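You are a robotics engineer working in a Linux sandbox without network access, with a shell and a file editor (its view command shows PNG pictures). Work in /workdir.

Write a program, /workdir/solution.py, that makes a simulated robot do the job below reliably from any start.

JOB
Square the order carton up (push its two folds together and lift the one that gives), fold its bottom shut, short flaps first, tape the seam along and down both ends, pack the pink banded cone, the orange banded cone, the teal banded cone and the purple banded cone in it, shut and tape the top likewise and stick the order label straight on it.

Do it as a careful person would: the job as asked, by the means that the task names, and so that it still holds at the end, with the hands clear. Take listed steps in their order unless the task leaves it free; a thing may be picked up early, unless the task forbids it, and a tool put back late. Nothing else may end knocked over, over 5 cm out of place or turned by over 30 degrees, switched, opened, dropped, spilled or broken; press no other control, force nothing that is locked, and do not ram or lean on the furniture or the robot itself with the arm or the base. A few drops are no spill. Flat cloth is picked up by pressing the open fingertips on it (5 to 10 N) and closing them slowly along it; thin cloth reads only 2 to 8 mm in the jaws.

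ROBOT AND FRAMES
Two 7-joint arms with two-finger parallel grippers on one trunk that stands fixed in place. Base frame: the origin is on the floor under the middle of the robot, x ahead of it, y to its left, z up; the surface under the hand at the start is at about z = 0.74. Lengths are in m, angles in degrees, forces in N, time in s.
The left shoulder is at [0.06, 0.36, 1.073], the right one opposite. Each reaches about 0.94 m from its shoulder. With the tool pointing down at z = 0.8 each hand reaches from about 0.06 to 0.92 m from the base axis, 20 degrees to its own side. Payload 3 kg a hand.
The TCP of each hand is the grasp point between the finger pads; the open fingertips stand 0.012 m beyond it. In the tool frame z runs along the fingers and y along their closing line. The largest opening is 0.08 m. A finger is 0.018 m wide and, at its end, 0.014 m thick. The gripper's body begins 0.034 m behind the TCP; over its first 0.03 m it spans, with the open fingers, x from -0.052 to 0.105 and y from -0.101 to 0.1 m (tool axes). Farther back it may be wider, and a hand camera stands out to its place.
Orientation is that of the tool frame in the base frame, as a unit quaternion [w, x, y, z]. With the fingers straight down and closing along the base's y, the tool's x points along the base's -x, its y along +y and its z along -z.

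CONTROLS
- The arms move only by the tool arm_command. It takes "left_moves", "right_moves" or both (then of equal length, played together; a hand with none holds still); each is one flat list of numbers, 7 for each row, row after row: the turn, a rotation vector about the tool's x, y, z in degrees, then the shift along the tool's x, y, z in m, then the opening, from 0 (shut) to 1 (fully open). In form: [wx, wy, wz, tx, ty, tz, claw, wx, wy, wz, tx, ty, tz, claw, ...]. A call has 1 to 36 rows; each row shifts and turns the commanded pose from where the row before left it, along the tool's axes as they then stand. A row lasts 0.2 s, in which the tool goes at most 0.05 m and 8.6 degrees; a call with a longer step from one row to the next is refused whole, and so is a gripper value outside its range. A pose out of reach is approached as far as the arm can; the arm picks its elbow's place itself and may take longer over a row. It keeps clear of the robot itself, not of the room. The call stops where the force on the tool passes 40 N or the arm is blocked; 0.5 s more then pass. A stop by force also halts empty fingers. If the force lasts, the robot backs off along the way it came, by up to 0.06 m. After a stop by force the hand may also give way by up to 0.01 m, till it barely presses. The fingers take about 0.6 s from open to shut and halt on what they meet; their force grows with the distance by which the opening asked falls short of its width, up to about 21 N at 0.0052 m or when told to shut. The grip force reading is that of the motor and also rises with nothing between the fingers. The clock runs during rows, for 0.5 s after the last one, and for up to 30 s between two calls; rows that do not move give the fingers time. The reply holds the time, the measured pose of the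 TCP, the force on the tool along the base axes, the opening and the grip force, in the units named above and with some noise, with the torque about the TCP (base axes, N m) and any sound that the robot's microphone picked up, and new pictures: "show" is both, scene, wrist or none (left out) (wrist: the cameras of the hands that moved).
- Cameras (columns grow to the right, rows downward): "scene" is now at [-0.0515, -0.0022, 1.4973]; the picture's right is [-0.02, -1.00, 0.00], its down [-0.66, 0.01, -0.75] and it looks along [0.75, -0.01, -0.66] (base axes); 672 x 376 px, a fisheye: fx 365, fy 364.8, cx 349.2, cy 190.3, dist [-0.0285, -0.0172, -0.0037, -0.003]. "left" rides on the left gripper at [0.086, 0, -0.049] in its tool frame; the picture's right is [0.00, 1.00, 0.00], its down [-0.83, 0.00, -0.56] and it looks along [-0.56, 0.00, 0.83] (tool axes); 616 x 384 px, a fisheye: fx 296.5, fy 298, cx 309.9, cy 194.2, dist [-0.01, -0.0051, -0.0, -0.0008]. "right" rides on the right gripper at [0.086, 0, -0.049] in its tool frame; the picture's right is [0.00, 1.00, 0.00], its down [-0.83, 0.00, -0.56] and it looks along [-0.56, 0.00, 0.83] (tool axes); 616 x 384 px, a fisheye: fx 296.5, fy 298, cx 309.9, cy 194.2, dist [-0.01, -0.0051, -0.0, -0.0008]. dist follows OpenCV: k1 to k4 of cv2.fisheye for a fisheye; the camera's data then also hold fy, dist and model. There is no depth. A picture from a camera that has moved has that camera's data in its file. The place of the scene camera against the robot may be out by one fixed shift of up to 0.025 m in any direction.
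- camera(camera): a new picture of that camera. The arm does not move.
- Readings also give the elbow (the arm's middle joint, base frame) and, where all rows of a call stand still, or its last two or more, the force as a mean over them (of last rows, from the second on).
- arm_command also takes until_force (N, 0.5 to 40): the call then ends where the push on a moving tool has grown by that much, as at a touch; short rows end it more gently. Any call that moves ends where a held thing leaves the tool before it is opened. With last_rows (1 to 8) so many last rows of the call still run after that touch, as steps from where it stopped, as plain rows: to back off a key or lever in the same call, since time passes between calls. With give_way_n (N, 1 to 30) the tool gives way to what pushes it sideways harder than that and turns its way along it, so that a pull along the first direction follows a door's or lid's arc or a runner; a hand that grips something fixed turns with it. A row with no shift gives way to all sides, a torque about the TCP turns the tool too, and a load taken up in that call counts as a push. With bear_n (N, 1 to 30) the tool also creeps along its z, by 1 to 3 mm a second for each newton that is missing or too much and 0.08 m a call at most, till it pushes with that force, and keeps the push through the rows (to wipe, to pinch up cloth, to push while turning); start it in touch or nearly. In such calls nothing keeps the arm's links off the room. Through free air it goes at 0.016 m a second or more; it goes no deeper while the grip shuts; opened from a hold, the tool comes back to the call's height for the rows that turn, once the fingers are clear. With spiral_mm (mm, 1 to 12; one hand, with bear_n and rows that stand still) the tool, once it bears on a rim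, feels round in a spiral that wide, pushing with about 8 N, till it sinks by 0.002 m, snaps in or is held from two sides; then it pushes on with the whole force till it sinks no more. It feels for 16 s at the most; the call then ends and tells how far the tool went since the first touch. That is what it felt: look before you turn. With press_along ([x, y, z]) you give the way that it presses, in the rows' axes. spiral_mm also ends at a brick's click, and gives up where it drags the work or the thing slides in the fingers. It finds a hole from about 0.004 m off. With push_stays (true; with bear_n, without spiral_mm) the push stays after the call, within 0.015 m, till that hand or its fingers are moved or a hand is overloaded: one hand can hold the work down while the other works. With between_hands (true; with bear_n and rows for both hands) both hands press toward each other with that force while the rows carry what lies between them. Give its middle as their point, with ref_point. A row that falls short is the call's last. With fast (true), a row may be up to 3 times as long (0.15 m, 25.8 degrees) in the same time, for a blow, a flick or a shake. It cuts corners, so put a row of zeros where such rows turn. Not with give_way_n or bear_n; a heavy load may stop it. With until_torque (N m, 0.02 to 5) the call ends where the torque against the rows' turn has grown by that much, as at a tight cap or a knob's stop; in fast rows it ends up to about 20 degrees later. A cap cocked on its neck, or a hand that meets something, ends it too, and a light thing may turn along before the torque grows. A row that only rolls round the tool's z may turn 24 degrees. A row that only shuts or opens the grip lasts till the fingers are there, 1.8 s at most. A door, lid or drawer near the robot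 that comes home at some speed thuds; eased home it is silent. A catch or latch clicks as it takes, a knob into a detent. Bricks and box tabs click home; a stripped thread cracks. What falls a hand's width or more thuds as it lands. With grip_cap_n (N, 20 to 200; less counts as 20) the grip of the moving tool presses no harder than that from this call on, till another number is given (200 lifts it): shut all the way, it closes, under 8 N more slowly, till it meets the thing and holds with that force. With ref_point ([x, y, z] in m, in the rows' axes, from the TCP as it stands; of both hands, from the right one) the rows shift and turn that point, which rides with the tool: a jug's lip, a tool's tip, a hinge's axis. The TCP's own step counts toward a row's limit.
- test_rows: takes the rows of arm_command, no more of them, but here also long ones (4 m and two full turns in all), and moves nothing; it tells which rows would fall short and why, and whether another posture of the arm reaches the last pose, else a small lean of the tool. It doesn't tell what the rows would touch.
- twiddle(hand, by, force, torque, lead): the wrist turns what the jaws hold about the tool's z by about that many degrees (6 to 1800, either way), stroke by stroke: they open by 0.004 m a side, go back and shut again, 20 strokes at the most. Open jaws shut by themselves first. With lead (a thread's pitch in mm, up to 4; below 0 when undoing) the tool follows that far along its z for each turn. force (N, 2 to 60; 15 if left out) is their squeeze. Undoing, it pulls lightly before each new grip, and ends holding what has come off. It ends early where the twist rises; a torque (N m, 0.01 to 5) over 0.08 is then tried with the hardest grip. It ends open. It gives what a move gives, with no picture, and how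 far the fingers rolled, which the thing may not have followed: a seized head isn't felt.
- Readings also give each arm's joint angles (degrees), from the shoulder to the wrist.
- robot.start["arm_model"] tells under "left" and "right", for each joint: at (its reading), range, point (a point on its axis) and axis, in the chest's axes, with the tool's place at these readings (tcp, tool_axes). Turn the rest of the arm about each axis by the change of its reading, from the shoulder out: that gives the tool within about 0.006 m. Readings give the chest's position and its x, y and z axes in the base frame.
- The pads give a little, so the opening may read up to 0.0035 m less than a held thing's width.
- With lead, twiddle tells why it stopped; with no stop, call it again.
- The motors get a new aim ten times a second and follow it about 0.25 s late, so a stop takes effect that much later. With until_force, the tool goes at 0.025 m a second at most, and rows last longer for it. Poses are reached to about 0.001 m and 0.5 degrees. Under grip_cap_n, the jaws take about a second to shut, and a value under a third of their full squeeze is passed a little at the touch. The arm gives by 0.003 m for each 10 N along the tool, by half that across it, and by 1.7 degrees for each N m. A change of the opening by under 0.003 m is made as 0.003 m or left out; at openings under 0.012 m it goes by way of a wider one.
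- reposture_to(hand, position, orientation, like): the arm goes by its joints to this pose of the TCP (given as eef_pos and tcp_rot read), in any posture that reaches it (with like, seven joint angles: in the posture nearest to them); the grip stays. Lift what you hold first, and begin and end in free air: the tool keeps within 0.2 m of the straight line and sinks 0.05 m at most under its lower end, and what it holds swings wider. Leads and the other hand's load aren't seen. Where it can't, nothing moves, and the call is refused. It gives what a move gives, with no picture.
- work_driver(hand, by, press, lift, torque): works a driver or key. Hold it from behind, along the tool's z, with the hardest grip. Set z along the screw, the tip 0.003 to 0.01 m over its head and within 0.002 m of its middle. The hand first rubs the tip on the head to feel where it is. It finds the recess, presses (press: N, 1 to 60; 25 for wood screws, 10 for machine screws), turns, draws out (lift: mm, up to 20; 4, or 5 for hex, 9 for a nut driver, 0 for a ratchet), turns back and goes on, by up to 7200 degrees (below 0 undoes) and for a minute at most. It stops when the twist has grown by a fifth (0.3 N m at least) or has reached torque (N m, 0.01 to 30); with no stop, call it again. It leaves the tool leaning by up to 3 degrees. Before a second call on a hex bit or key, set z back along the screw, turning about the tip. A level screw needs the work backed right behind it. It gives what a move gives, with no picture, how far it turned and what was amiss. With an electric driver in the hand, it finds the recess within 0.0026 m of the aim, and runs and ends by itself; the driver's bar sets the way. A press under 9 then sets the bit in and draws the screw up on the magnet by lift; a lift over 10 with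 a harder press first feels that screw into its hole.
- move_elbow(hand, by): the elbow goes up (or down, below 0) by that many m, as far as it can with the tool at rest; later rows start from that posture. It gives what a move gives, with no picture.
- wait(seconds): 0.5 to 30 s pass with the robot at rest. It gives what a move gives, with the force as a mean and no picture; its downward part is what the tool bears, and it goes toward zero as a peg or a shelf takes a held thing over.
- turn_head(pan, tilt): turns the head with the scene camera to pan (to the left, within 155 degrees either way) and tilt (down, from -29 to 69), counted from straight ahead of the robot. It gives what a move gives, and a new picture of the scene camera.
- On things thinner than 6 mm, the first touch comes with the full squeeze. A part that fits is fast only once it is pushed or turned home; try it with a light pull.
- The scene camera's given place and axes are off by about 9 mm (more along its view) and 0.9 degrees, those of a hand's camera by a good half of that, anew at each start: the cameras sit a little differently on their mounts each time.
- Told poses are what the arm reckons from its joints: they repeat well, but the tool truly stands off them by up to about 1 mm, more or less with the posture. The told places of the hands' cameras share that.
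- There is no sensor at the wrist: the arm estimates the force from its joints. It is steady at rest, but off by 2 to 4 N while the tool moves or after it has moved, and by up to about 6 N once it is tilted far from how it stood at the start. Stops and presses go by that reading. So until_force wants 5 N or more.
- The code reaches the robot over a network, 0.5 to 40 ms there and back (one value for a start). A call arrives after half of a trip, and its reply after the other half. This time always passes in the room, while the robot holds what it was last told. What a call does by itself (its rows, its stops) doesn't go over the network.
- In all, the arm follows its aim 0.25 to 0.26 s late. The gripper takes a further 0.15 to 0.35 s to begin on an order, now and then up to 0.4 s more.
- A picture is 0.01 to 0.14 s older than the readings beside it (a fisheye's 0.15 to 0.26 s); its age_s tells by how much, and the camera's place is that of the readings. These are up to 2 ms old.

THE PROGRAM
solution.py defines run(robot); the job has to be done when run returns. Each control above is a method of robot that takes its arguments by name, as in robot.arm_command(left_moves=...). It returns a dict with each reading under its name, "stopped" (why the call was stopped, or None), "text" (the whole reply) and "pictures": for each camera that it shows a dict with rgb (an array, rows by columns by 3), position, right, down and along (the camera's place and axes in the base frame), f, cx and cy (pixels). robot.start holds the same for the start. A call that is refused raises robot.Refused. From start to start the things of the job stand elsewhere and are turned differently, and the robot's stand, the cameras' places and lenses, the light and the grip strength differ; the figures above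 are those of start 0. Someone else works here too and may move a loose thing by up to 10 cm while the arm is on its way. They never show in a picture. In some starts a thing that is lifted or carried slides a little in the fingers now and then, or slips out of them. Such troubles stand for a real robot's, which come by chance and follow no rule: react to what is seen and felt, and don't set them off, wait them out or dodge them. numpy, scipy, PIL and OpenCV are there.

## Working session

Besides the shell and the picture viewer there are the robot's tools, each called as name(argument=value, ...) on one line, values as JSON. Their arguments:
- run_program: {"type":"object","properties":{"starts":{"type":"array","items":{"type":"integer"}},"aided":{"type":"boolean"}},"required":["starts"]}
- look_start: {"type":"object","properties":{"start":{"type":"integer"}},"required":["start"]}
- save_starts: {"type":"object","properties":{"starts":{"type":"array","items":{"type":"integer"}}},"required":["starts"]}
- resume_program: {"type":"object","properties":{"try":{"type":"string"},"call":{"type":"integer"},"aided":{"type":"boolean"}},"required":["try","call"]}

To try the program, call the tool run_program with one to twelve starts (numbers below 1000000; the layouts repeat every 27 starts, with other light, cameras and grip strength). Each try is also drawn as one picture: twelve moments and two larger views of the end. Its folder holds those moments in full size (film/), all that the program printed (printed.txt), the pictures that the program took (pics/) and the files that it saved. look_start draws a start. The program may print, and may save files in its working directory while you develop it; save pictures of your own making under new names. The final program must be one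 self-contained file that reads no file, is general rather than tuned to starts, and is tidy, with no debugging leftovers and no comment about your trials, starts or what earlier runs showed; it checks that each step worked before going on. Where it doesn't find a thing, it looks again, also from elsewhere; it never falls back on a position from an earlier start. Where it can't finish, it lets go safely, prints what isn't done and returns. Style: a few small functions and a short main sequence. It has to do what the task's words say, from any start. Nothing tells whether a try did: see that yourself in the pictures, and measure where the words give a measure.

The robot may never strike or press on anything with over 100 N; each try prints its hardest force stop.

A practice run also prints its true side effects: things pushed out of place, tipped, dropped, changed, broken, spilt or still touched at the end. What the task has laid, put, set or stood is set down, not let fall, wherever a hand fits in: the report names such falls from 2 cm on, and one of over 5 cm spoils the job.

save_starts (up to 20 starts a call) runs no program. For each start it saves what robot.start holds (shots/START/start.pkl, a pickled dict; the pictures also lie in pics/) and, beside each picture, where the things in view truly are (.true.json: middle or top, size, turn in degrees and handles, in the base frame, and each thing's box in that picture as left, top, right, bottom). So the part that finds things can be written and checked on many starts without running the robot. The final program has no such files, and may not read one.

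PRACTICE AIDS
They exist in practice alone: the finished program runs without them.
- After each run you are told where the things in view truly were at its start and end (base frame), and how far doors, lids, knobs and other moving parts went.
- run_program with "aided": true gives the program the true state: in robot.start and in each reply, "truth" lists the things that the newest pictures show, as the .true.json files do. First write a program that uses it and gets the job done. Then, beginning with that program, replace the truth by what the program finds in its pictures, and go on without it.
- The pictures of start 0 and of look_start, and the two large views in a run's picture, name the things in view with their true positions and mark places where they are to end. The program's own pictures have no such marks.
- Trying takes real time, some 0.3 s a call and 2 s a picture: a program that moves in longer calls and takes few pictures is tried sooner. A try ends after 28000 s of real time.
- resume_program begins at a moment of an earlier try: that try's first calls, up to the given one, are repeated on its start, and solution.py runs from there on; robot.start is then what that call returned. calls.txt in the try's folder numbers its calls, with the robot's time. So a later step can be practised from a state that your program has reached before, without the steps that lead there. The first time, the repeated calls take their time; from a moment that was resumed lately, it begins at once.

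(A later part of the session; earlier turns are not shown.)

```bash
cd /workdir && cat src/d_paths.py src/e_steps.py
```

```text
# ---------------------------------------------------------------- paths, each in the frame of the thing it works on

def slanted(way, degrees, x):
    """The tool's axes with the fingers along a level way, dipped by that much."""
    return frame(way * cos(degrees) - Z * sin(degrees), x)


def footprint(points):
    """Points all over a carton with these corners, below the table's top so that its edge counts too."""
    inner = [point * part for point in points for part in (0, 0.5)]
    return np.vstack(outline(*points, points[0], piece=0.09) + inner) * [1, 1, 0] - 0.05 * Z


def drag_paths(up):
    """Shut fingertips on both ends of the flat carton."""
    return pair(tip_pose(vec(0, 0.15, 0.014 + up), rot(X, 8) @ frame(-Z, Y)))


def fold_paths(angle, gap):
    """Fingertips against the folds of the lying carton that is opened by the angle.

    The fingers lean so that the left ones push only the lower sheet and the right ones only the upper.
    The left hand gives way as the rising wall meets its palm."""
    def tip(side, t, z, lean):
        axes = rot(X, lean) @ frame(-Z, Y * side)
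        return [tip_pose(vec(0, side * (t + gap), z) + 0.009 * axes[:, 0], axes)]

    palm = max(0, 0.034 - 0.055 * cos(angle) / sin(angle))
    height = 0.15 * sin(angle) + np.interp(angle, (10, 30, 55, 86), (0.002, -0.004, -0.005, -0.007))
    return {"left": tip(1, 0.183 + palm, 0.002 + palm / 2, -6),
            "right": tip(-1, 0.033 + 0.15 * cos(angle) + 0.008 * sin(angle), height, np.interp(angle, (12, 45), (-8, 0)))}


def pinch_path(angle, side):
    """The hand of that side on its way to the upper bottom flap of the lying carton."""
    point, axes = vec(-0.117, 0.12 - 0.15 * cos(angle), 0.012 + 0.15 * sin(angle)), slanted(X, 35, Y * side) @ rot(Y, 15)
    ready = point - 0.05 * axes[:, 2], axes
    return [raised(ready, 0.06), ready, (point, axes)]


def stand_path(angle, side):
    point, axes = pinch_path(angle, side)[-1]
    pivot = vec(0.135, point[1], 0)
    return [(pivot + rot(Y, turn) @ (point - pivot) - X * 0.2 * turn / 90 + Z * min(0.015, turn / 1000),
             rot(Y, turn * 55 / 90) @ axes) for turn in np.linspace(7.5, 90, 12)]


def diagonal(angle):
    """Half the standing carton's diagonal between its first folds, and its turn from the long walls."""
    corner = corners(angle, 0)[0]
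    return np.linalg.norm(corner), np.degrees(np.arctan2(corner[1], corner[0]))


def corner_pose(angle, gap=0.0):
    """Shut fingertips on a fold of the standing carton, whose diagonal lies along t."""
    return tip_pose(vec(0, diagonal(angle)[0] + 0.002 + gap, 0.16), slanted(-Y, 12, Z))


def clasp(height, gap, roll=0.0, dip=7):
    """Fingertips on both long walls, nearly level so that their pads bear, with the hands rolled about t."""
    return {hand: [tip_pose(vec(0, (0.08 + gap) * side, height), rot(Y, roll) @ slanted(-Y * side, dip * cos(roll), Z))]
            for hand, side in SIDE.items()}


def high_clasp(top, gap):
    """Just under the shut carton's top and toward its near end, to keep the hands off the things beside it."""
    return Spot(-0.04, 0, 0, 0).paths(clasp(top - 0.013, gap, dip=13))


def flap_pose(hinge, out, angle, radius, axes, face, gap=0.0, finger=0):
    """Fingertips on the outer (face 1) or inner (-1) side of a flap that is folded inward by that angle."""
    along, normal = Z * cos(angle) - out * sin(angle), (out * cos(angle) + Z * sin(angle)) * face
    gap += 0.002 + 0.009 * abs(normal @ axes[:, 0]) + 0.007 * abs(normal @ axes[:, 1])
    if face > 0:
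        lean = np.degrees(np.arcsin(-axes[:, 2] @ out))
        gap += (FLAP - radius) * np.tan(np.radians(max(0, -angle - lean)))
    return tip_pose(hinge + radius * along + gap * normal + finger * 0.047 * axes[:, 1] * np.sign(axes[:, 1] @ out), axes)


def short_pose(top, angle, face, gap=0.0):
    axes = rot(Y, 5) @ frame(-Z, Y * cos(20) + X * sin(20))
    radius = np.interp(angle, (0, 90, 170), (0.058, 0.04, 0.033))
    return flap_pose(vec(0.107, 0, top - 0.004), X, angle, radius, axes, face, gap, finger=1)


def long_pose(top, angle, face, gap=0.0):
    axes = slanted(-Y, 27 if face > 0 else 75, Y)
    return flap_pose(vec(0, 0.077, top), Y, angle, np.interp(angle, (0, 30, 90), (0.058, 0.043, 0.038)), axes, face, gap)


def pin_pose(top, s, t, heading, lean, up):
    """Fingertips on the shut flaps, pointing toward the heading."""
    way = rot(Z, heading) @ X
    return tip_pose(vec(s, t, top + 0.002 + 0.009 * sin(lean) + up), slanted(way, 90 - lean, -way))


ROLLER = vec(0.184, 0.034, 0)    # the tape gun's roller, from the grasp on its handle
HUB = vec(0.0772, -0.027, -0.0246)    # and the middle of its roll's upper face
PRYING = 0.00035                 # the jaws open by this for each degree that the handle is twisted between them
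WAY_IN = [(0.03, 0.06, 0, 0.14), (-0.06, 0.04, 0, 0.04), (-0.135, 0.03, -3), (-0.135, -0.05, -3)]
NEAR_END = [(-0.12, -depth, -3) for depth in (0.05, 0.03, 0.01)]    # the roller's places and leans on the end walls
FAR_END = [(0.12, -depth, 58) for depth in (0.012, 0.031, 0.05)]
DROOP = 14                       # the gun's weight turns it in the jaws, by up to twice this
GUN = np.vstack([ring(ROLLER + Z * z, 0.012, 4) for z in (-0.03, 0.03)] + [ring(vec(0.077, -0.026, z), 0.056) for z in (-0.03, 0.03)]
                + [lattice((-0.11, -0.06), (-0.012, 0.012), 0)]) @ rot(Y, DROOP)


def roller_pose(top, s, z, lean, t=0.0, slide=0.0, droop=DROOP, pry=0.0):
    """The left hand with the gun's roller at s along the seam and z over it, the handle leaning forward.

    The gun has slid along the jaws, drooped between them and pried them apart by the last three."""
    axes = rot(Y, lean) @ frame(-Y, -Z)
    return vec(s, t, top + z) - axes @ (ROLLER + X * slide), axes @ rot(Z, pry) @ rot(Y, droop)


def handle_pose(up=0.0, ahead=0.0, lean=8):
    """The left hand round the lying gun's handle, leaning back so that its camera can see the roll."""
    return vec(ahead - 0.182, 0.033, 0.03 + up), frame(-Z, X) @ rot(Y, lean)


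def fallen_poses(dip, skew):
    """The pose to take a lying cone by, and the one that then stands it up."""
    axes = slanted(-X, dip, X)
    return (vec(0.0225, 0, 0.018), rot(Z, skew) @ axes), (Z * 0.07, rot(Y, -95) @ axes)


def packing_poses(s, t):
    """The axes to take a cone with, and the pose that stands it there with the hand clear of the walls."""
    axes, lean = rot(X, 333 * t - 5) @ frame(-Z, -Y), rot(Y, -7 * np.sign(s))
    return axes, (vec(s, t, 0.008) + lean @ Z * 0.086, lean @ axes)


def label_pose(point, dip):
    return point, slanted(X, dip, -Y) @ rot(Y, 15)


def lay_path():
    """The label's near end, as the label is rolled down beside the seam."""
    steps = [(0.057 - 0.106 * cos(slope), 0.106 * sin(slope), dip) for slope, dip in ((44, 35), (36, 35), (28, 38), (20, 42))]
    return [label_pose(vec(s, -0.037, UPRIGHT + 0.002 + z), dip) for s, z, dip in steps + [(-0.043, 0.03, 48)]]


# What a step wants room for, how the carton may be turned for it, and what is to be taken from beside the carton.
Need = namedtuple("Need", "paths body yaws takes", defaults=(None,))
BOX = footprint(corners(90, 0))
FLAT = np.vstack(rectangle((-0.135, 0.135), (-0.183, 0.183), 0) + [lattice((-0.07, 0, 0.07), np.linspace(-0.12, 0.12, 5), 0)])
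STANDING = Spot(0, 0.03, 0, 0).paths({"right": pinch_path(29, -1) + stand_path(29, -1)[::4]})    # opening moves it to the left
OPENING = Need(joined(fold_paths(2, 0.01), fold_paths(86, 0), STANDING),
               np.vstack([FLAT, lattice((-0.11, 0.09), (-0.07, 0.17), -0.05), vec(-0.02, -0.19, -0.05)]), (-50, 28))
LABELLING = Need(joined({"right": lay_path()}, high_clasp(UPRIGHT, 0.025)), BOX, (-15, 25), "label")
LIFTING = Need(joined(*[clasp(height, gap, -180) for height, gap in ((0.155, 0.025), (0.117, 0.025), (0.117, 0))]), BOX, (-12, 20))
LOWERING = Need(joined(clasp(0.08, 0.025), clasp(0.08, 0)), BOX, (-12, 20))


def sealing(top):
    first = 0 if top == INVERTED else -55
    gun = {"left": [roller_pose(top, *place) for place in (*WAY_IN[::3], (-0.1, 0.01, 12))]
           + [roller_pose(top, 0.125, -0.05, 58, droop=droop) for droop in (DROOP, 2 * DROOP)]}
    flaps = pair(raised(short_pose(top, first / 2, 1, 0.012), 0.035), long_pose(top, first, 1, 0.015))
    return Need(joined(gun, flaps), np.vstack([BOX, swept(gun, GUN)]), (-4, 24), "gun")


SQUARING_TURN = 15               # the carton is turned to the right by this much while it is squared


def squaring():
    """In the frame that has the squared carton's diagonal along t."""
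    start, square = Spot(0, 0, SQUARING_TURN, 0), Spot(0, 0, 90 - diagonal(90)[1], 0)
    thin, wide = (Spot(0, 0, 90 - diagonal(angle)[1], 0).place(footprint(corners(angle, 0))) for angle in (22, 125))
    paths = joined(start.paths(pair(corner_pose(22, 0.04))), pair(corner_pose(80, 0.04)),
                   square.paths(pair(raised(short_pose(INVERTED, 0, 1, 0.012), 0.035), short_pose(INVERTED, 170, 1))))
    return Need(paths, np.vstack([start.place(thin), start.place(wide) + 0.06 * Z, wide + 0.06 * Z, square.place(BOX)]), (-35, -10))


# ---------------------------------------------------------------- the steps

BENCH = Spot(0.56, 0.06, 10)     # where both arms work best on the carton, if there is room
ASIDE = -0.59                    # the right wrist stays to the left of this while it does


def must(condition, what):
    if not condition:
        raise Failed(what)


def attempts(what, count=3):
    """Tries to be left by a return or break once the step has worked."""
    yield from range(count)
    raise Failed(what)


def pick_cone(room, colour, height, choices, goal):
    """Takes a cone by its yarn, with the choice of the tool's axes that suits best, and lifts it."""
    bot, start = room.bot, room.spots[colour]
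    axes = min(choices, key=lambda axes: room.tightness((start.at(z=height), axes), colour))
    bot.fly({"right": [(start.at(z=0.19), axes), (start.at(z=height), axes), (goal.at(z=0.2), axes)]}, claw=0.85)
    spot = room.approach(colour, cone_shape(colour), "right", lambda spot: (spot.at(z=0.14), axes))
    if not spot.near(start, 0.03, 180):
        return pick_cone(room, colour, height, choices, goal)
    lift_cone(bot, (spot.at(z=height), axes))
    return axes


def lift_cone(bot, pose):
    if not (bot.move({"right": pose}, until_force=7) and 0.025 < bot.grip("right", 0) < 0.045
            and bot.shift({"right": Z * 0.115}) and bot.opening("right") > 0.025):
        bot.grip("right", 0.85)
        raise Failed("the cone could not be taken")


def put_cone(bot, pose, height, back=None):
    """Carries the held cone at that height over its place, lowers it there and lets it settle between the open jaws.

    If something is in the way there, it goes to the pose back instead."""
    over = raised(pose, height)
    up = raised(bot.aim["right"], over[0][2] - bot.aim["right"][0][2])
    bot.move({"right": [up, over]})
    must(bot.opening("right") > 0.025, "the cone was lost on the way")
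    free = bot.move({"right": raised(pose, 0.047)})
    for force in (6, 11):
        if free and bot.pose("right")[0][2] > pose[0][2] + 0.012:
            bot.move({"right": raised(pose, -0.001)}, until_force=force)
    if back and np.linalg.norm(bot.pose("right")[0] - pose[0]) > 0.045:
        return put_cone(bot, back, height)
    held = bot.opening("right") > 0.025
    bot.grip("right", 0.6)
    bot.grip("right", 0.8)
    bot.shift({"right": Z * height})
    must(held, "the cone was lost on the way")


def free_places(room):
    """Bare places on the table's right end, apart from each other."""
    grid, places = level_grid(TABLE, 0.01, (room.spots["edge"].x, 0.85), (-0.88, -0.5)), []
    bare = np.nan_to_num([picture.sample(grid, "wood") for picture in room.pictures]).max(0)
    free = (ndimage.distance_transform_edt(np.pad(blur(bare, 1) > 0.5, 1))[1:-1, 1:-1] > 5) & (grid[..., 1] < ASIDE)
    for point in sorted(grid[free], key=lambda point: np.linalg.norm((point[:2] - (0.52, ASIDE)) * (1, 1.5))):
        others = places + [room.spots[colour] for colour in CONES if colour in room.spots]
        if not any(other.near(Spot(*point[:2]), 0.105, 180) for other in others):
            places.append(Spot(*point[:2]))
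    return places


def recover_cone(room, colour):
    """Finds a cone that was lost. If it lies on its side, takes it from above and stands it up on a free place."""
    bot = room.bot
    for attempt in attempts("the %s cone could not be stood up again" % colour, 4):
        spot = room.spots[colour] = next(room.blotches(colour, "the %s cone" % colour))
        lying, _, cover, _ = locate(room.overhead(spot, 0.38), fallen_shape(colour), spot, (0.08, 0.08, 180))
        if cover < 0.75:
            return
        choices = [fallen_poses(*way) for way in product((70, 82), (0, -25, 25))]
        hold, upright = min(choices, key=lambda poses: room.tightness(lying.pose(poses[0]), colour))
        ends = [place.shifted(turn=turn) for place in free_places(room)[:6] for turn in (75, 55, 95)]
        end = min(ends, key=lambda end: sum(room.tightness(end.shifted(s).pose(upright), colour) for s in (-0.03, 0, 0.03)))
        with suppress(Failed):
            bot.fly(lying.paths({"right": [raised(hold, 0.2), hold]}), claw=0.85)
            bot.move({"right": lying.pose(raised(hold, 0.09))})
            lift_cone(bot, lying.pose(raised(hold, 0.004 * attempt)))
            bot.fly(end.paths({"right": [raised(upright, 0.2), upright]}))
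            put_cone(bot, end.pose(upright), 0.14)
            room.spots[colour] = end._replace(yaw=0)
            return


def cone_attempts(room, colour, what):
    """Tries at a step with a cone, which is looked for anew after each one that fails."""
    for attempt in attempts("the %s cone could not be %s" % (colour, what), 5):
        if attempt:
            recover_cone(room, colour)
        yield attempt


def clear_bench(room):
    """Stands the cones aside, out of the way of the work on the carton."""
    choices = [rot(Z, turn) @ frame(-Z, -X) for turn in (0, 30, -30, 60, -60, 90, -90)]
    choices += [rot(Z, turn) @ slanted(X, 62, -X) for turn in (25, 0, 50)] + [slanted(-X, 68, -X)]
    places, colours = free_places(room), [colour for colour in CONES if room.spots[colour].y > ASIDE]
    must(len(places) >= len(colours), "there is no room to stand the cones aside")
    for colour, place in zip(sorted(colours, key=lambda colour: room.spots[colour].x + room.spots[colour].y), places):
        for _ in cone_attempts(room, colour, "stood aside"):
            with suppress(Failed):
                axes = pick_cone(room, colour, 0.075, choices, place)
                put_cone(room.bot, (place.at(z=0.075), axes), 0.12)
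                room.spots[colour] = place
                break


def slide_flat(room):
    """Slides the flat carton, under both hands' fingertips, to where its folds can be reached."""
    bot = room.bot
    for attempt in attempts("the flat carton could not be slid into the open", 6):
        spot = room.look("carton", SEARCH["carton"][0]).spot
        goal, cost = room.plan(OPENING, spot)
        if cost(spot) < cost(goal) + 0.15 + 0.05 * attempt ** 2:
            return
        way = room.route(np.vstack([FLAT, lattice([-0.05], (-0.15, 0.15), -0.05)]), spot, goal)
        bot.fly(joined(spot.paths(drag_paths(0.1)), goal.paths(drag_paths(0))), claw=0)
        if bot.move(spot.paths(drag_paths(0)), step=0.03) and all(bot.press({hand: -Z}, 8, 2500, 0.02) for hand in SIDE):
            pressed = {hand: [(spot.local(bot.aim[hand][0]), path[0][1])] for hand, path in drag_paths(0).items()}
            bot.move(joined(*[place.paths(pressed) for place in way]), step=0.012, turn=3)
            room.spots["carton"] = goal


def open_out(room):
    """Pushes the flat carton's folds together and lifts the right one, easing the push as the carton opens."""
    bot, angle = room.bot, 2
    for attempt in attempts("the carton would not open", 5):
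        if angle < 8:
            slide_flat(room)
        spot = room.spots["carton"]
        ready, touch = spot.paths(fold_paths(angle, 0.01)), spot.paths(fold_paths(angle, 0))
        bot.fly(joined(above(ready, 0.12), ready, spot.paths(fold_paths(85, 0))), claw=1)
        bot.move(above(ready, 0.008), step=0.03)
        if bot.move(ready, step=0.001) and bot.move(touch, step=0.004) and \
                bot.press({"left": -spot.t, "right": spot.t}, np.interp(angle, (4, 15), (28 + 2 * attempt, 12)), 2900, 0.03):
            pressed = (bot.aim["right"][0] - touch["right"][0][0]) @ spot.t
            arc = [spot.paths(fold_paths(a, np.interp(a - angle, (6, 23), (-pressed, -0.007))))
                   for a in angle + (86 - angle) * np.linspace(0, 1, 25) ** 1.5]
            if bot.move(joined(*arc[:9]), step=0.002) and bot.move(joined(*arc[9:]), step=0.005):
                bot.move({"right": spot.paths(fold_paths(55, 0.012))["right"]}, step=0.008)
        bot.shift({hand: (spot.t * side + Z) * 0.02 for hand, side in SIDE.items()}, step=0.006)
        angle = room.look("carton", lying_shape, (2, 60)).angle
        if angle > 19:
            return


def swing_up(room, goal):
    """Takes the opened carton by a bottom flap and stands it at the goal; False if it wasn't held all the way."""
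    bot, spot, angle = room.bot, room.spots["carton"], room.angle
    hand = "right" if spot.yaw < 40 * spot.y else "left"
    path = [spot.pose(pose) for pose in pinch_path(angle, SIDE[hand])]
    swing = [spot.pose(pose) for pose in stand_path(angle, SIDE[hand])]
    hanging = spot.shifted(-0.04 + 0.076 * sin(angle), 0.076 - 0.076 * cos(angle), 90)
    hold = hanging.local(swing[-1][0]) - Z * 0.015, rot(Z, -hanging.yaw) @ swing[-1][1]
    way = room.route(footprint(corners(angle, 0)), hanging, goal)
    bot.fly({hand: path + swing[::3] + [place.pose(hold) for place in way[::3]]}, claw=0.6)
    if not (bot.move({hand: path}, until_force=10) and 0.0015 < bot.grip(hand, 0) < 0.016):
        bot.move({hand: path[::-1]}, claw=0.6)
        return False
    bot.move({hand: swing}, step=0.03)
    if bot.opening(hand) > 0.0015:
        bot.move({hand: [place.pose(raised(hold, 0.025)) for place in way]}, step=0.03, turn=5)
    held = bot.opening(hand) > 0.0015
    if held:
        bot.move({hand: goal.pose(raised(hold, -0.002))}, until_force=6)
    bot.grip(hand, 0.5)
    bot.shift({hand: Z * 0.06})
    return held


def stand_up(room):
    """Stands the opened carton bottom up where it is to be squared."""
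    wish = room.plan(sealing(INVERTED), BENCH)[0]
    place = room.plan(squaring(), Spot(wish.x, wish.y, -25))[0]
    for _ in attempts("the opened carton could not be stood up"):
        goal = place.shifted(turn=SQUARING_TURN + 90 - diagonal(room.angle)[1])
        if not swing_up(room, goal):
            with suppress(Failed):
                room.look("carton", lying_shape, (10, 60), reach=0.2)
                continue
        room.spots["carton"] = goal
        return


def square_up(room):
    """Presses the standing carton's first folds together, past square, till it stays square by itself."""
    bot = room.bot
    for _ in attempts("the carton would not stay square", 5):
        spot, angle = room.look("carton", tube_shape(INVERTED), (20, 120))[:2]
        if angle > 83:
            return
        start = spot.shifted(turn=diagonal(angle)[1] - 90)
        end = room.plan(squaring(), Spot(start.x, start.y, -25))[0]
        ready = pair(raised(corner_pose(angle, 0.04), 0.14), corner_pose(angle, 0.04))
        bot.fly(joined(start.paths(ready), end.paths(pair(corner_pose(125)))), claw=0)
        bot.move(start.paths(ready))
        bot.move(start.paths(pair(corner_pose(angle, 0.005))), step=0.015)
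        bot.move(start.paths(pair(corner_pose(70))), step=0.005)
        bot.move(start.paths(pair(corner_pose(120))), step=0.008)
        bot.move(joined(*[place.paths(pair(corner_pose(120))) for place in between(start, end, 4)]), step=0.02, turn=4)
        bot.move(end.paths(pair(corner_pose(130))), step=0.005)
        bot.press({"left": -end.t, "right": end.t}, 10, 2900, 0.025)
        bot.move(end.paths(pair(corner_pose(80, 0.01), corner_pose(80, 0.04))), step=0.01)
        room.spots["carton"] = end.shifted(turn=90 - diagonal(90)[1])


def take_between(room, hold, way):
    """Clasps the carton by hold(gap) and takes it along the way; False if it could not be clasped."""
    bot, spot = room.bot, room.spots["carton"]
    ready = spot.paths(joined(above(hold(0.04), 0.2), hold(0.022)))
    bot.fly(joined(ready, {hand: path[::3] for hand, path in way.items()}), claw=1)
    clasped = bot.move(ready) and bot.move(spot.paths(hold(-0.009)), step=0.005) and \
        (bot.lag("left") - bot.lag("right")) @ spot.t > 0.008
    if clasped:
        bot.move(way, step=0.02, turn=6)
    return clasped


def unclasp(room):
    apart = unit((room.bot.aim["left"][0] - room.bot.aim["right"][0]) * [1, 1, 0])
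    room.bot.shift({hand: 0.03 * side * apart for hand, side in SIDE.items()}, step=0.006)


def flip(room, goal):
    """Lifts the carton between both hands, turns it over and sets it down at the goal; False if it could not be clasped."""
    spot, height = room.spots["carton"], 0.117
    way = [place.paths(clasp(height + 0.1, -0.009, 15 * n - 180)) for n, place in enumerate([spot] + between(spot, goal, 12))]
    way.append(goal.paths(clasp(INVERTED - height + 0.025, -0.009)))
    clasped = take_between(room, lambda gap: clasp(height, gap, -180), joined(*way))
    if clasped:
        room.bot.move(goal.paths(clasp(INVERTED - height - 0.003, -0.009)), until_force=7)
        room.spots["carton"] = goal
    unclasp(room)
    return clasped


def shove(room, goal, top):
    """Slides the shut carton to the goal between both hands."""
    way = [place.paths(high_clasp(top, -0.008)) for place in room.route(BOX, room.spots["carton"], goal)]
    if take_between(room, lambda gap: high_clasp(top, gap), joined(*way)):
        room.spots["carton"] = goal
    unclasp(room)


def carry(room, goal, top):
    """Takes the open carton by a long flap and sets it down at the goal."""
    bot, spot = room.bot, room.spots["carton"]
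    hold, way = (vec(0, -0.077, top + 0.057), frame(-Z, -X)), room.route(BOX, spot, goal)
    bot.fly({"right": [spot.pose(raised(hold, 0.07)), goal.pose(hold)]}, claw=0.7)
    if bot.move({"right": spot.pose(hold)}, until_force=7) and 0.0015 < bot.grip("right", 0) < 0.007:
        bot.move({"right": [place.pose(raised(hold, 0.02)) for place in [spot] + way]}, step=0.02, turn=4)
        bot.move({"right": goal.pose(hold)}, until_force=6)
        room.spots["carton"] = goal
    bot.grip("right", 0.5)


def bring(room, need, top, shut):
    """Finds the carton and, unless it stands well enough, takes it to the nearest place where the need is met."""
    for attempt in attempts("the carton could not be brought to a good place", 5):
        spot = room.look("carton", shut_shape(top) if shut else flaps_shape(top, Y), (-15, 25)).spot
        goal, cost = room.plan(need, spot)
        if cost(spot) < max(0.35, cost(goal) + 0.15 + 0.05 * attempt ** 2):
            return spot
        (shove if shut else carry)(room, goal, top)
```

```bash
cd /workdir && cat src/f_seal.py src/g_main.py src/t1.py
```

```text
PLACES = (0.02, 0.048), (-0.02, 0.016), (0.02, -0.016), (-0.02, -0.048)    # of the cones in the carton


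def flap_angle(room, top, out):
    """Finds the carton and how far its short or long upper flaps are folded inward."""
    return room.look("carton", flaps_shape(top, out), (-80, 110)).angle


def fold_short(room, top):
    """Folds the short flaps so far in that they stay level."""
    bot = room.bot
    for attempt in attempts("the short flaps would not stay folded", 4):
        angle, spot = flap_angle(room, top, X), room.spots["carton"]
        if angle > 85.5:
            return
        ready, most = short_pose(top, angle, 1, 0.012), 174 + 3 * attempt
        fold = [short_pose(top, a, 1) for a in [*np.linspace(angle, most, 15), most, most, most, 140, 120, 90]]
        bot.fly(spot.paths(pair(raised(ready, 0.035), ready, *fold[::4])), claw=1)
        if bot.move(spot.paths(pair(ready)), until_force=10):
            bot.move(spot.paths(pair(*fold, raised(fold[-1], 0.1))), step=0.02)


def bear_down(bot):
    """Holds the shut flaps, and with them the carton, down under the right hand; False if it meets nothing."""
    bot.pinning = "right"
    return bot.press({"right": -Z}, 22, 3400, 0.021)


def fold_long(room, top, angle):
    """Shuts the long flaps and leaves the right hand holding both of them down; False if something was in the way."""
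    bot, spot = room.bot, room.spots["carton"]
    point, axes = long_pose(top, angle, 1, 0.015)
    fold = [long_pose(top, a, 1) for a in np.linspace(angle, 90, 12)] + [long_pose(top, 90, 1, -0.004)]
    across = [pin_pose(top, *place, 33, 0.002) for place in ((0, -0.039, 90), (0.045, -0.02, 100), (0.045, 0, 115))]
    bot.fly(spot.paths(joined(pair((point - 0.09 * axes[:, 2] + Z * 0.04, axes), *fold[::4]), {"right": across})), claw=1)
    if not (bot.move(spot.paths(pair((point, axes))), step=0.03) and bot.move(spot.paths(pair(*fold)), step=0.02)):
        return False
    bot.move(spot.paths({"left": [pin_pose(top, 0, 0.043, -90, 38, -0.008)], "right": across[:1]}), step=0.01)
    bot.move(spot.paths({"right": across[1:]}), step=0.01, turn=4)
    held = bear_down(bot)
    bot.move(spot.paths({"left": [pin_pose(top, 0, t, -90, 38, up) for t, up in ((0.06, 0.03), (0.15, 0.12))]}))
    return held


def take_gun(room, side=1):
    """Takes the gun up by its handle; with its plate up (side -1), the fingers slant in under that."""
    bot, hover = room.bot, handle_pose(0.22, 0.09)
    point, axes = low = handle_pose() if side > 0 else handle_pose(-0.005, -0.008, 29)
    for _ in attempts("the tape gun could not be taken"):
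        bot.fly(room.spots["gun"].paths({"left": [hover, low]}), claw=0.8)
        spot = room.approach("gun", gun_shape(side), "left", lambda spot: spot.pose(hover))
        bot.move({"left": spot.pose((point - 0.055 * axes[:, 2], axes))})
        if bot.move({"left": spot.pose(low)}, until_force=8) and 0.018 < bot.grip("left", 0) < 0.026:
            bot.move({"left": spot.pose(raised(low, 0.1))}, step=0.02)
            if bot.move({"left": spot.pose(raised(low, 0.3))}) and bot.opening("left") > 0.018:
                return
        bot.grip("left", 0.8)


def turn_gun(bot):
    """Hangs the gun, which the left hand holds by its wrong side, from the right hand, and takes it back turned round."""
    def beside(gap, lean, roller=-Z):
        return vec(0.47, gap - 0.1, 1.24), frame(-Y, roller) @ rot(Y, lean)

    spin = [(vec(0.47, -0.1, 1.33), frame(-Z, x)) for x in (-Y, -X, Y)]
    bot.fly({"left": [beside(0.17, 26, X), beside(0.17, 26), beside(0, 26)], "right": [raised(spin[0], 0.06), *spin]})
    bot.grip("right", 0.8)
    bot.move({"left": [beside(0.17, 26), beside(0, 26)]})
    bot.move({"right": spin[0]}, step=0.02)
    must(bot.grip("right", 0) > 0.018, "the tape gun could not be handed over")
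    bot.grip("left", 0.9)
    for hand, path in (("left", beside(0.17, 8)), ("right", spin), ("left", beside(0, 8))):
        bot.move({hand: path}, step=0.03)
    bot.grip("left", 0)
    bot.grip("right", 0.8)
    bot.shift({"right": Z * 0.06})
    bot.move({"left": [beside(0.17, 8), beside(0.17, 8, X)]})


def fetch_gun(room, top):
    """Finds the gun that was lost, slides the carton clear of it and takes it up the right way round."""
    side = room.search_gun()
    bring(room, Need(high_clasp(top, 0.025), BOX, (-15, 25), "gun"), top, shut=True)
    take_gun(room, side)
    if side < 0:
        turn_gun(room.bot)


def gun_slip(bot):
    """How far the gun has slid and drooped in the left hand, as the camera there sees its roll of tape."""
    picture, (point, axes) = bot.picture("left"), bot.pose("left")

    def score(tries, size):
        turns = Rotation.from_euler("y", tries[:, 2:3], degrees=True).as_matrix() @ axes.T
        hubs, width = HUB + tries[:, None, :3] * [1, 1, 0], 0.0002 + 0.006 * size
        band, beside = (point + np.hstack([ring(hubs, 0.038 + way, 72), ring(hubs, 0.0535 - way, 72)]) @ turns
                        for way in (width, -width))
        step = np.linalg.norm(picture.sample(band) - picture.sample(beside), axis=-1)
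        marks = step / (step + 0.3) + picture.sample(band, "tape")
        return np.nansum(marks, 1) / (np.isfinite(marks).sum(1) + 5)

    best = anneal(score, vec(-0.03, -0.004, -5, 0), vec(0.03, 0.004, 35, 0), 2000)
    must(bot.opening("left") > 0.018 and score(best[None], 0.3)[0] > 0.8, "the tape gun is not in the hand")
    return {"slide": best[0], "droop": best[2]}


def put_gun(room):
    """Lays the held gun back in its place; False if it was lost."""
    bot, spot, ahead = room.bot, room.gun_place, 0
    if bot.claw["left"] > 0 or bot.opening("left") < 0.018:
        return False
    bot.fly(spot.paths({"left": [handle_pose(0.3), handle_pose()]}))
    with suppress(Failed):
        ahead = -gun_slip(bot)["slide"]
    bot.move({"left": spot.pose(handle_pose(0.11, ahead))})
    bot.move({"left": spot.pose(handle_pose(0.001, ahead))}, step=0.01)
    held, room.spots["gun"] = bot.opening("left") > 0.018, spot
    bot.grip("left", 0.8)
    bot.shift({"left": Z * 0.1})
    return held


def return_gun(room, top):
    for _ in attempts("the tape gun could not be put back", 4):
        if put_gun(room):
            return
        with suppress(Failed):
            fetch_gun(room, top)


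class Taping:
    """The tape gun in the left hand at the carton's upper seam."""

    def __init__(self, room, top):
        self.bot, self.spot, self.top = room.bot, room.spots["carton"], top
        self.grasp, self.shut, self.pry = gun_slip(self.bot), self.bot.opening("left"), 0

    def roll(self, *places, step=0.005, turn=8):
        poses = [self.spot.pose(roller_pose(self.top, *place, **self.grasp, pry=self.pry)) for place in places]
        self.bot.heard = ""
        must(self.bot.move({"left": poses}, step=step, turn=turn) and self.bot.opening("left") > 0.018, "the tape run broke off")
        return self.bot.heard

    def along_wall(self, way, places, effort):
        """Twists the roller onto an end wall, a little harder wherever the tape is not heard to go on."""
        self.pry = (3.5 + effort) * way
        for place in places:
            for _ in range(3):
                if "rip" in self.roll(place):
                    break
                self.pry += 1.5 * way

    def onto_top(self):
        """Takes the roller over the near corner and finds the height at which it bears on the flaps."""
        self.roll((-0.12, 0.008, -3), (-0.117, 0.019, -3))
        self.pry = (self.bot.opening("left") - self.shut) / PRYING
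        self.roll((-0.099, 0.019, -3))
        must(self.bot.press({"left": -Z}, 7.9, 2850, 0.022), "the roller found no carton")
        sunk = self.bot.aim["left"][0][2] - self.spot.z - roller_pose(self.top, 0, 0.01, -3, **self.grasp)[0][2]
        self.spot, self.pry = self.spot.shifted(z=sunk), (self.bot.opening("left") - self.shut) / PRYING


def run_tape(room, top, effort):
    """Rolls tape up the near wall, along the seam and down the far wall, and cuts it by tipping the gun."""
    bot, spot = room.bot, room.spots["carton"]
    side_pin = [spot.pose(pin_pose(top, 0, -0.058, 90, 38, up)) for up in (0.02, 0)]
    bot.fly(spot.paths({"left": [roller_pose(top, *place) for place in (*WAY_IN, (0, 0.01, 15), FAR_END[-1])]}))
    gun = Taping(room, top)
    gun.roll(*WAY_IN, step=0.045)
    gun.along_wall(1, NEAR_END, effort)
    gun.onto_top()
    gun.roll((-0.075, 0.01, -8))    # leaning back keeps the handle off the right wrist
    bot.move({"right": [raised(bot.aim["right"], 0.025), side_pin[0]]})
    bot.move({"right": side_pin[1]}, step=0.01)
    bear_down(bot)
    gun.roll((0, 0.01, 12), (0.104, 0.009, 25), step=0.008)
    gun.roll((0.118, 0.014, 35), (0.129, 0.008, 47), (0.129, -0.012, 58))
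    gun.along_wall(-1, FAR_END, effort)
    any("snap" in gun.roll((0.121, -0.05, lean), turn=3) for lean in (40, 35, 30))
    gun.roll((0.145, -0.05, 40))
    gun.roll((0.145, 0.05, 25), WAY_IN[0], step=0.02)


def taped(room, pictures, line):
    """Whether there is tape along a line on the carton: its colour or, where it gleams, a change from the card beside it."""
    tape, *bare = (room.spots["carton"].place(np.vstack([line + Y * t for t in ts]))
                   for ts in ((-0.006, 0.006), (-0.045, -0.045), (0.045, 0.045)))
    seen = []
    for picture in pictures:
        change = np.fmin(*(np.linalg.norm(picture.sample(tape) - picture.sample(beside), axis=-1) for beside in bare))
        seen.append((picture.sample(tape, "tape") > 0.5) | (change > 0.2))
    return np.any(seen, 0).mean() > 0.85


def tape_on_top(room, top):
    return taped(room, room.pictures, np.linspace(vec(-0.095, 0, top + 0.002), vec(0.095, 0, top + 0.002), 12))


def tape_down_end(room, top, end):
    """Whether the tape runs down the far (end 1) or near (-1) wall; its gloss can hide it from one side."""
    spot, pictures = room.spots["carton"], []
    leg = np.linspace(vec(0.109 * end, 0, top - 0.012), vec(0.109 * end, 0, top - 0.048), 3)
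    for s, t, up in ((0.195, 0.01, 0.03), (0.21, 0.06, 0.1), (0.18, -0.01, 0.01)):
        view = spot.pose((vec(s * end, t, top + up), frame(-Z, Y)))
        room.bot.fly({"left": [raised(view, 0.1), view]}, claw=0)
        room.bot.move({"left": view})
        pictures.append(room.bot.picture("left"))
        if taped(room, pictures, leg):
            return True
    return False


def seal(room, top):
    """Shuts and tapes the carton's upper end, short flaps first."""
    bot, begun, effort = room.bot, False, 0
    for _ in attempts("the seam could not be taped", 4):
        if begun:
            bring(room, sealing(top), top, shut=True)
        angle = 40 if begun else flap_angle(room, top, Y)
        if angle < 30:
            fold_short(room, top)
        if fold_long(room, top, angle):
            room.look("carton", shut_shape(top), hands=["left"], reach=0.03)
            with suppress(Failed):
                take_gun(room)
                run_tape(room, top, effort)
                effort += 4
            bot.pinning, begun = None, True
            return_gun(room, top)
            room.look("carton", shut_shape(top))
            if tape_on_top(room, top) and all(tape_down_end(room, top, end) for end in (-1, 1)):
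                return
        bot.pinning = None


def turn_over(room):
    """Turns the carton bottom down and takes it to a place where its top can be sealed."""
    for _ in attempts("the carton could not be turned over"):
        wish = room.plan(sealing(UPRIGHT), bring(room, LIFTING, INVERTED, shut=True))[0]
        if flip(room, room.plan(LOWERING, wish)[0]):
            break
    bring(room, sealing(UPRIGHT), UPRIGHT, shut=False)


def splay(room):
    """Bends the top flaps outward, out of the packing hand's way."""
    bot, spot = room.bot, room.spots["carton"]
    for pose, most, rest in ((long_pose, -105, -50), (short_pose, -60, -20)):
        ready = pose(UPRIGHT, 0, -1, 0.008)
        bend = [pose(UPRIGHT, angle, -1) for angle in [*range(0, most - 1, -15), most + 20, rest]]
        bot.fly(spot.paths(pair(raised(ready, 0.07), *bend[::3])), claw=1)
        bot.move(spot.paths(pair(ready, *bend, raised(bend[-1], 0.08))), step=0.02)
    must(flap_angle(room, UPRIGHT, Y) < -35, "the top flaps would not stay open")


def pack(room, colour, place):
    """Stands a cone at that place (s, t) in the carton, and looks whether it is in."""
    (axes, pose), inside = packing_poses(*place), lattice(np.linspace(-0.1, 0.1, 51), np.linspace(-0.07, 0.07, 36), UPRIGHT)
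    for attempt in cone_attempts(room, colour, "packed"):
        if attempt:
            flap_angle(room, UPRIGHT, Y)
        spot = room.spots["carton"]
        with suppress(Failed):
            held = pick_cone(room, colour, 0.086, [rot(Z, spot.yaw) @ axes], spot)
            put_cone(room.bot, spot.pose(pose), 0.21, back=(room.spots[colour].at(z=0.086), held))
        if min(np.nansum(picture.sample(spot.place(inside), colour)) for picture in room.overhead(spot, 0.45)) > 12:
            del room.spots[colour]
            return


def take_label(room):
    """Peels the label off its feeder by the end that stands proud."""
    bot, end = room.bot, vec(-0.053, 0, 0.082)
    for _ in attempts("the label could not be taken"):
        path = [label_pose(end + off, 35) for off in (Z * 0.1 - X * 0.06, -X * 0.05, 0)]
        bot.fly(joined(room.spots["label"].paths({"right": path}), room.spots["carton"].paths({"right": lay_path()})), claw=0.4)
        spot = room.approach("label", label_shape, "right", lambda spot: spot.pose(path[0]))
        bot.move({"right": spot.pose(path[1])})
        bot.move({"right": spot.pose(path[2])}, step=0.01)
        bot.grip("right", 0)
        bot.move({"right": [spot.pose(label_pose(end + (s, 0, z), 35)) for s, z in ((-0.01, 0.01), (-0.03, 0.05))]}, step=0.005)
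        bot.move({"right": spot.pose(label_pose(end + (-0.05, 0, 0.19), 35))}, step=0.01)
        bare = bot.picture("right").sample(spot.place(label_shape(0).patches["white"]), "slate")
        if np.nanmean(bare) > 0.4 or bot.opening("right") > 0.0002:
            return


def stick_label(room):
    """Rolls the label down on the carton's top, beside the tape, and presses it on."""
    bot = room.bot
    spot = bring(room, LABELLING, UPRIGHT, shut=True)
    take_label(room)
    lay = lay_path()
    bot.move(spot.paths({"right": [raised(lay[0], 0.07), raised(lay[0], 0.02)]}), step=0.02, turn=4)
    bot.move(spot.paths({"right": lay}), step=0.005)
    bot.grip("right", 0.2)
    away = [label_pose(vec(s, -0.037, UPRIGHT + z), dip) for s, z, dip in ((-0.055, 0.036, 52), (-0.075, 0.042, 55), (-0.09, 0.062, 55))]
    bot.move(spot.paths({"right": away}), step=0.005)
    taps = [spot.pose(tip_pose(vec(s, -0.037, UPRIGHT + 0.004), frame(-Z, -Y))) for s in (0.04, 0, -0.04)]
    bot.move({"right": [spot.pose(raised(away[-1], 0.04)), raised(taps[0], 0.06)]}, claw=0)
    for tap in taps:
        bot.move({"right": [raised(bot.aim["right"], 0.02), raised(tap, 0.015), tap]}, step=0.01)
        bot.press({"right": -Z}, 10, 3300, 0.012)
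    room.spots["label"] = spot.shifted(0, -0.037)
    stuck = room.look("label", stuck_shape).spot
    must(stuck.near(room.spots["carton"].shifted(0, -0.037), 0.03, 6), "the label is not straight")


# ---------------------------------------------------------------- the job

def begin_bottom(room):
    """The short flaps keep the carton square while it is taken to where it can be taped."""
    fold_short(room, INVERTED)
    bring(room, sealing(INVERTED), INVERTED, shut=False)


def pack_all(room):
    for colour, place in zip(CONES, PLACES):
        pack(room, colour, place)


def let_go(room):
    """Lays the gun down if it is in the hand, opens both hands and takes them up."""
    bot = room.bot
    bot.pinning = None
    put_gun(room)
    bot.shift(dict.fromkeys(SIDE, 0 * Z), claw=0.6)
    bot.clear()


STEPS = (("find the things", Room.find_all),
         ("stand the cones aside", clear_bench),
         ("open the carton out", open_out),
         ("stand it up", stand_up),
         ("square it", square_up),
         ("fold the short bottom flaps", begin_bottom),
         ("shut and tape the bottom", lambda room: seal(room, INVERTED)),
         ("turn the carton over", turn_over),
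         ("open its top wide", splay),
         ("pack the cones", pack_all),
         ("shut and tape the top", lambda room: seal(room, UPRIGHT)),
         ("stick the label on", stick_label))


def run(robot):
    room = Room(Bot(robot))
    for number, (_, step) in enumerate(STEPS):
        try:
            step(room)
        except (Failed, robot.Refused) as trouble:
            print("Stopped: %s. Not done: %s." % (trouble, ", ".join(name for name, _ in STEPS[number:])))
            break
    let_go(room)
KEYS = 'find bench open stand square short bottom flip splay pack top label'.split()
STEPS = [(k, f) for k, (_, f) in zip(KEYS, STEPS)] + [('end', let_go)]
def run(robot): dev_run(robot, STEPS)
```

resume_program(try="101_start3008", call=669, aided=true)

```text
start 3008: the program ran to its end; ended at 1128 s after 12 calls; force stops 0; side effects: order label is still touched; picture: runs/106_start3008/film.png
truly, at the start (base frame, m): pink banded cone middle [0.427, -0.252, 0.787], turned 176.0 degrees; order carton inside top [0.495, 0.058, 0.819], turned -60.0 degrees; orange banded cone middle [0.565, -0.37, 0.787], turned -93.0 degrees; teal banded cone middle [0.516, -0.248, 0.787], turned 4.0 degrees; purple banded cone middle [0.46, -0.337, 0.787], turned -170.0 degrees; order label middle [0.713, -0.316, 0.815], turned -71.0 degrees; order carton back bottom flap middle [0.532, -0.094, 0.751], turned to 0.0 degrees (shut 90.0, open 0.0); order carton back wall middle [0.617, -0.044, 0.751], turned to 178.0 degrees (shut 90.0, open 0.0); order carton left bottom flap middle [0.445, 0.064, 0.748], turned to 0.0 degrees (shut 90.0, open 0.0); order carton left wall middle [0.528, 0.112, 0.748], turned to 2.0 degrees (shut 90.0,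 open 0.0); order carton front bottom flap middle [0.457, 0.036, 0.742], turned to -0.0 degrees (shut 90.0, open 0.0); order carton back top flap middle [0.703, 0.005, 0.751], turned to 0.0 degrees (shut 90.0, open 0.0); order carton left top flap middle [0.61, 0.159, 0.748], turned to 0.0 degrees (shut 90.0, open 0.0); order carton front top flap middle [0.629, 0.135, 0.742], turned to -0.0 degrees (shut 90.0, open 0.0); label feeder middle [0.737, -0.308, 0.777], turned -71.0 degrees
truly, at the end (base frame, m): order carton middle [0.486, 0.057, 0.802], turned 11.0 degrees; order label middle [0.48, -0.057, 0.965], turned 2.0 degrees; order carton back top flap middle [0.503, -0.057, 0.863], turned to 90.3 degrees (shut 90.0, open 0.0); order carton left top flap middle [0.43, -0.032, 0.859], turned to 90.0 degrees (shut 90.0, open 0.0); order carton front top flap middle [0.493, 0.02, 0.863], turned to 90.3 degrees (shut 90.0, open 0.0); order carton right top flap middle [0.565, -0.005, 0.859], turned to 90.0 degrees (shut 90.0, open 0.0); order carton left wall middle [0.393, -0.038, 0.802], turned to 91.6 degrees (shut 90.0, open 0.0); order carton back wall middle [0.51, -0.094, 0.802], turned to 88.4 degrees (shut 90.0, open 0.0)
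truly, parts that move: order carton back bottom flap turns from 90 (shut) to 0 (open) degrees: 0 at the start, 0 to 90 on the way, 90 at the end; order carton back wall turns from 90 (shut) to 0 (open) degrees: 178 at the start, 88.4 to 178 on the way, 88.4 at the end; order carton left bottom flap turns from 90 (shut) to 0 (open) degrees: 0 at the start, 0 to 0 on the way, 0 at the end; order carton left wall turns from 90 (shut) to 0 (open) degrees: 2 at the start, 2 to 91.6 on the way, 91.6 at the end; order carton front bottom flap turns from 90 (shut) to 0 (open) degrees: -0 at the start, -0 to -0 on the way, -0 at the end; order carton back top flap turns from 90 (shut) to 0 (open) degrees: 0 at the start, 0 to 90.3 on the way, 90.3 at the end; order carton left top flap turns from 90 (shut) to 0 (open) degrees: 0 at the start, 0 to 90 on the way, 90 at the end; order carton front top flap turns from 90 (shut) to 0 (open) degrees: -0 at the start, -0 to 90.3 on the way, 90.3 at the end
```

```bash
cd /workdir && ls runs/106_start3008; cat runs/106_start3008/log.txt | cut -c1-400
```

```text
calls.txt
film
film.png
log.txt
pics
printed.txt
see.png
solution.py
[1 1115]  | r 484,-58,989 e0,0,0 a0 F-5,1,2 o0 
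[{'name': 'order label', 'centre': [0.529, -0.051, 0.949], 'size': [0.076, 0.114, 0.0], 'yaw': -81.0, 'tilt': 44, 'foot_top_z': [0.911, 0.987]}]
[2 1116]  | r 484,-58,989 e0,0,0 a0 F-3,0,1 o16 
[{'name': 'order label', 'centre': [0.523, -0.055, 0.941], 'size': [0.076, 0.114, 0.0], 'yaw': -52.0, 'tilt': 64, 'foot_top_z': [0.88, 1.002]}]
[{'name': 'order label', 'centre': [0.521, -0.054, 0.939], 'size': [0.076, 0.114, 0.0], 'yaw': -50.0, 'tilt': 65, 'foot_top_z': [0.878, 1.0]}]
[3 1120]  | r 484,-58,989 e0,0,0 a0 F-3,0,1 o40 
[{'name': 'order label', 'centre': [0.514, -0.056, 0.929], 'size': [0.076, 0.114, 0.0], 'yaw': -40.0, 'tilt': 72, 'foot_top_z': [0.865, 0.994]}]
[4 1122]  | r 454,-59,1029 e0,0,0 a0 F-1,1,2 o40 
[{'name': 'order label', 'centre': [0.484, -0.056, 0.969], 'size': [0.076, 0.114, 0.0], 'yaw': 2.0, 'tilt': 95, 'foot_top_z': [0.9, 1.037]}]
[{'name': 'order label', 'centre': [0.48, -0.057, 0.965], 'size': [0.076, 0.114, 0.0], 'yaw': 2.0, 'tilt': 95, 'foot_top_z': [0.897, 1.033]}]
```

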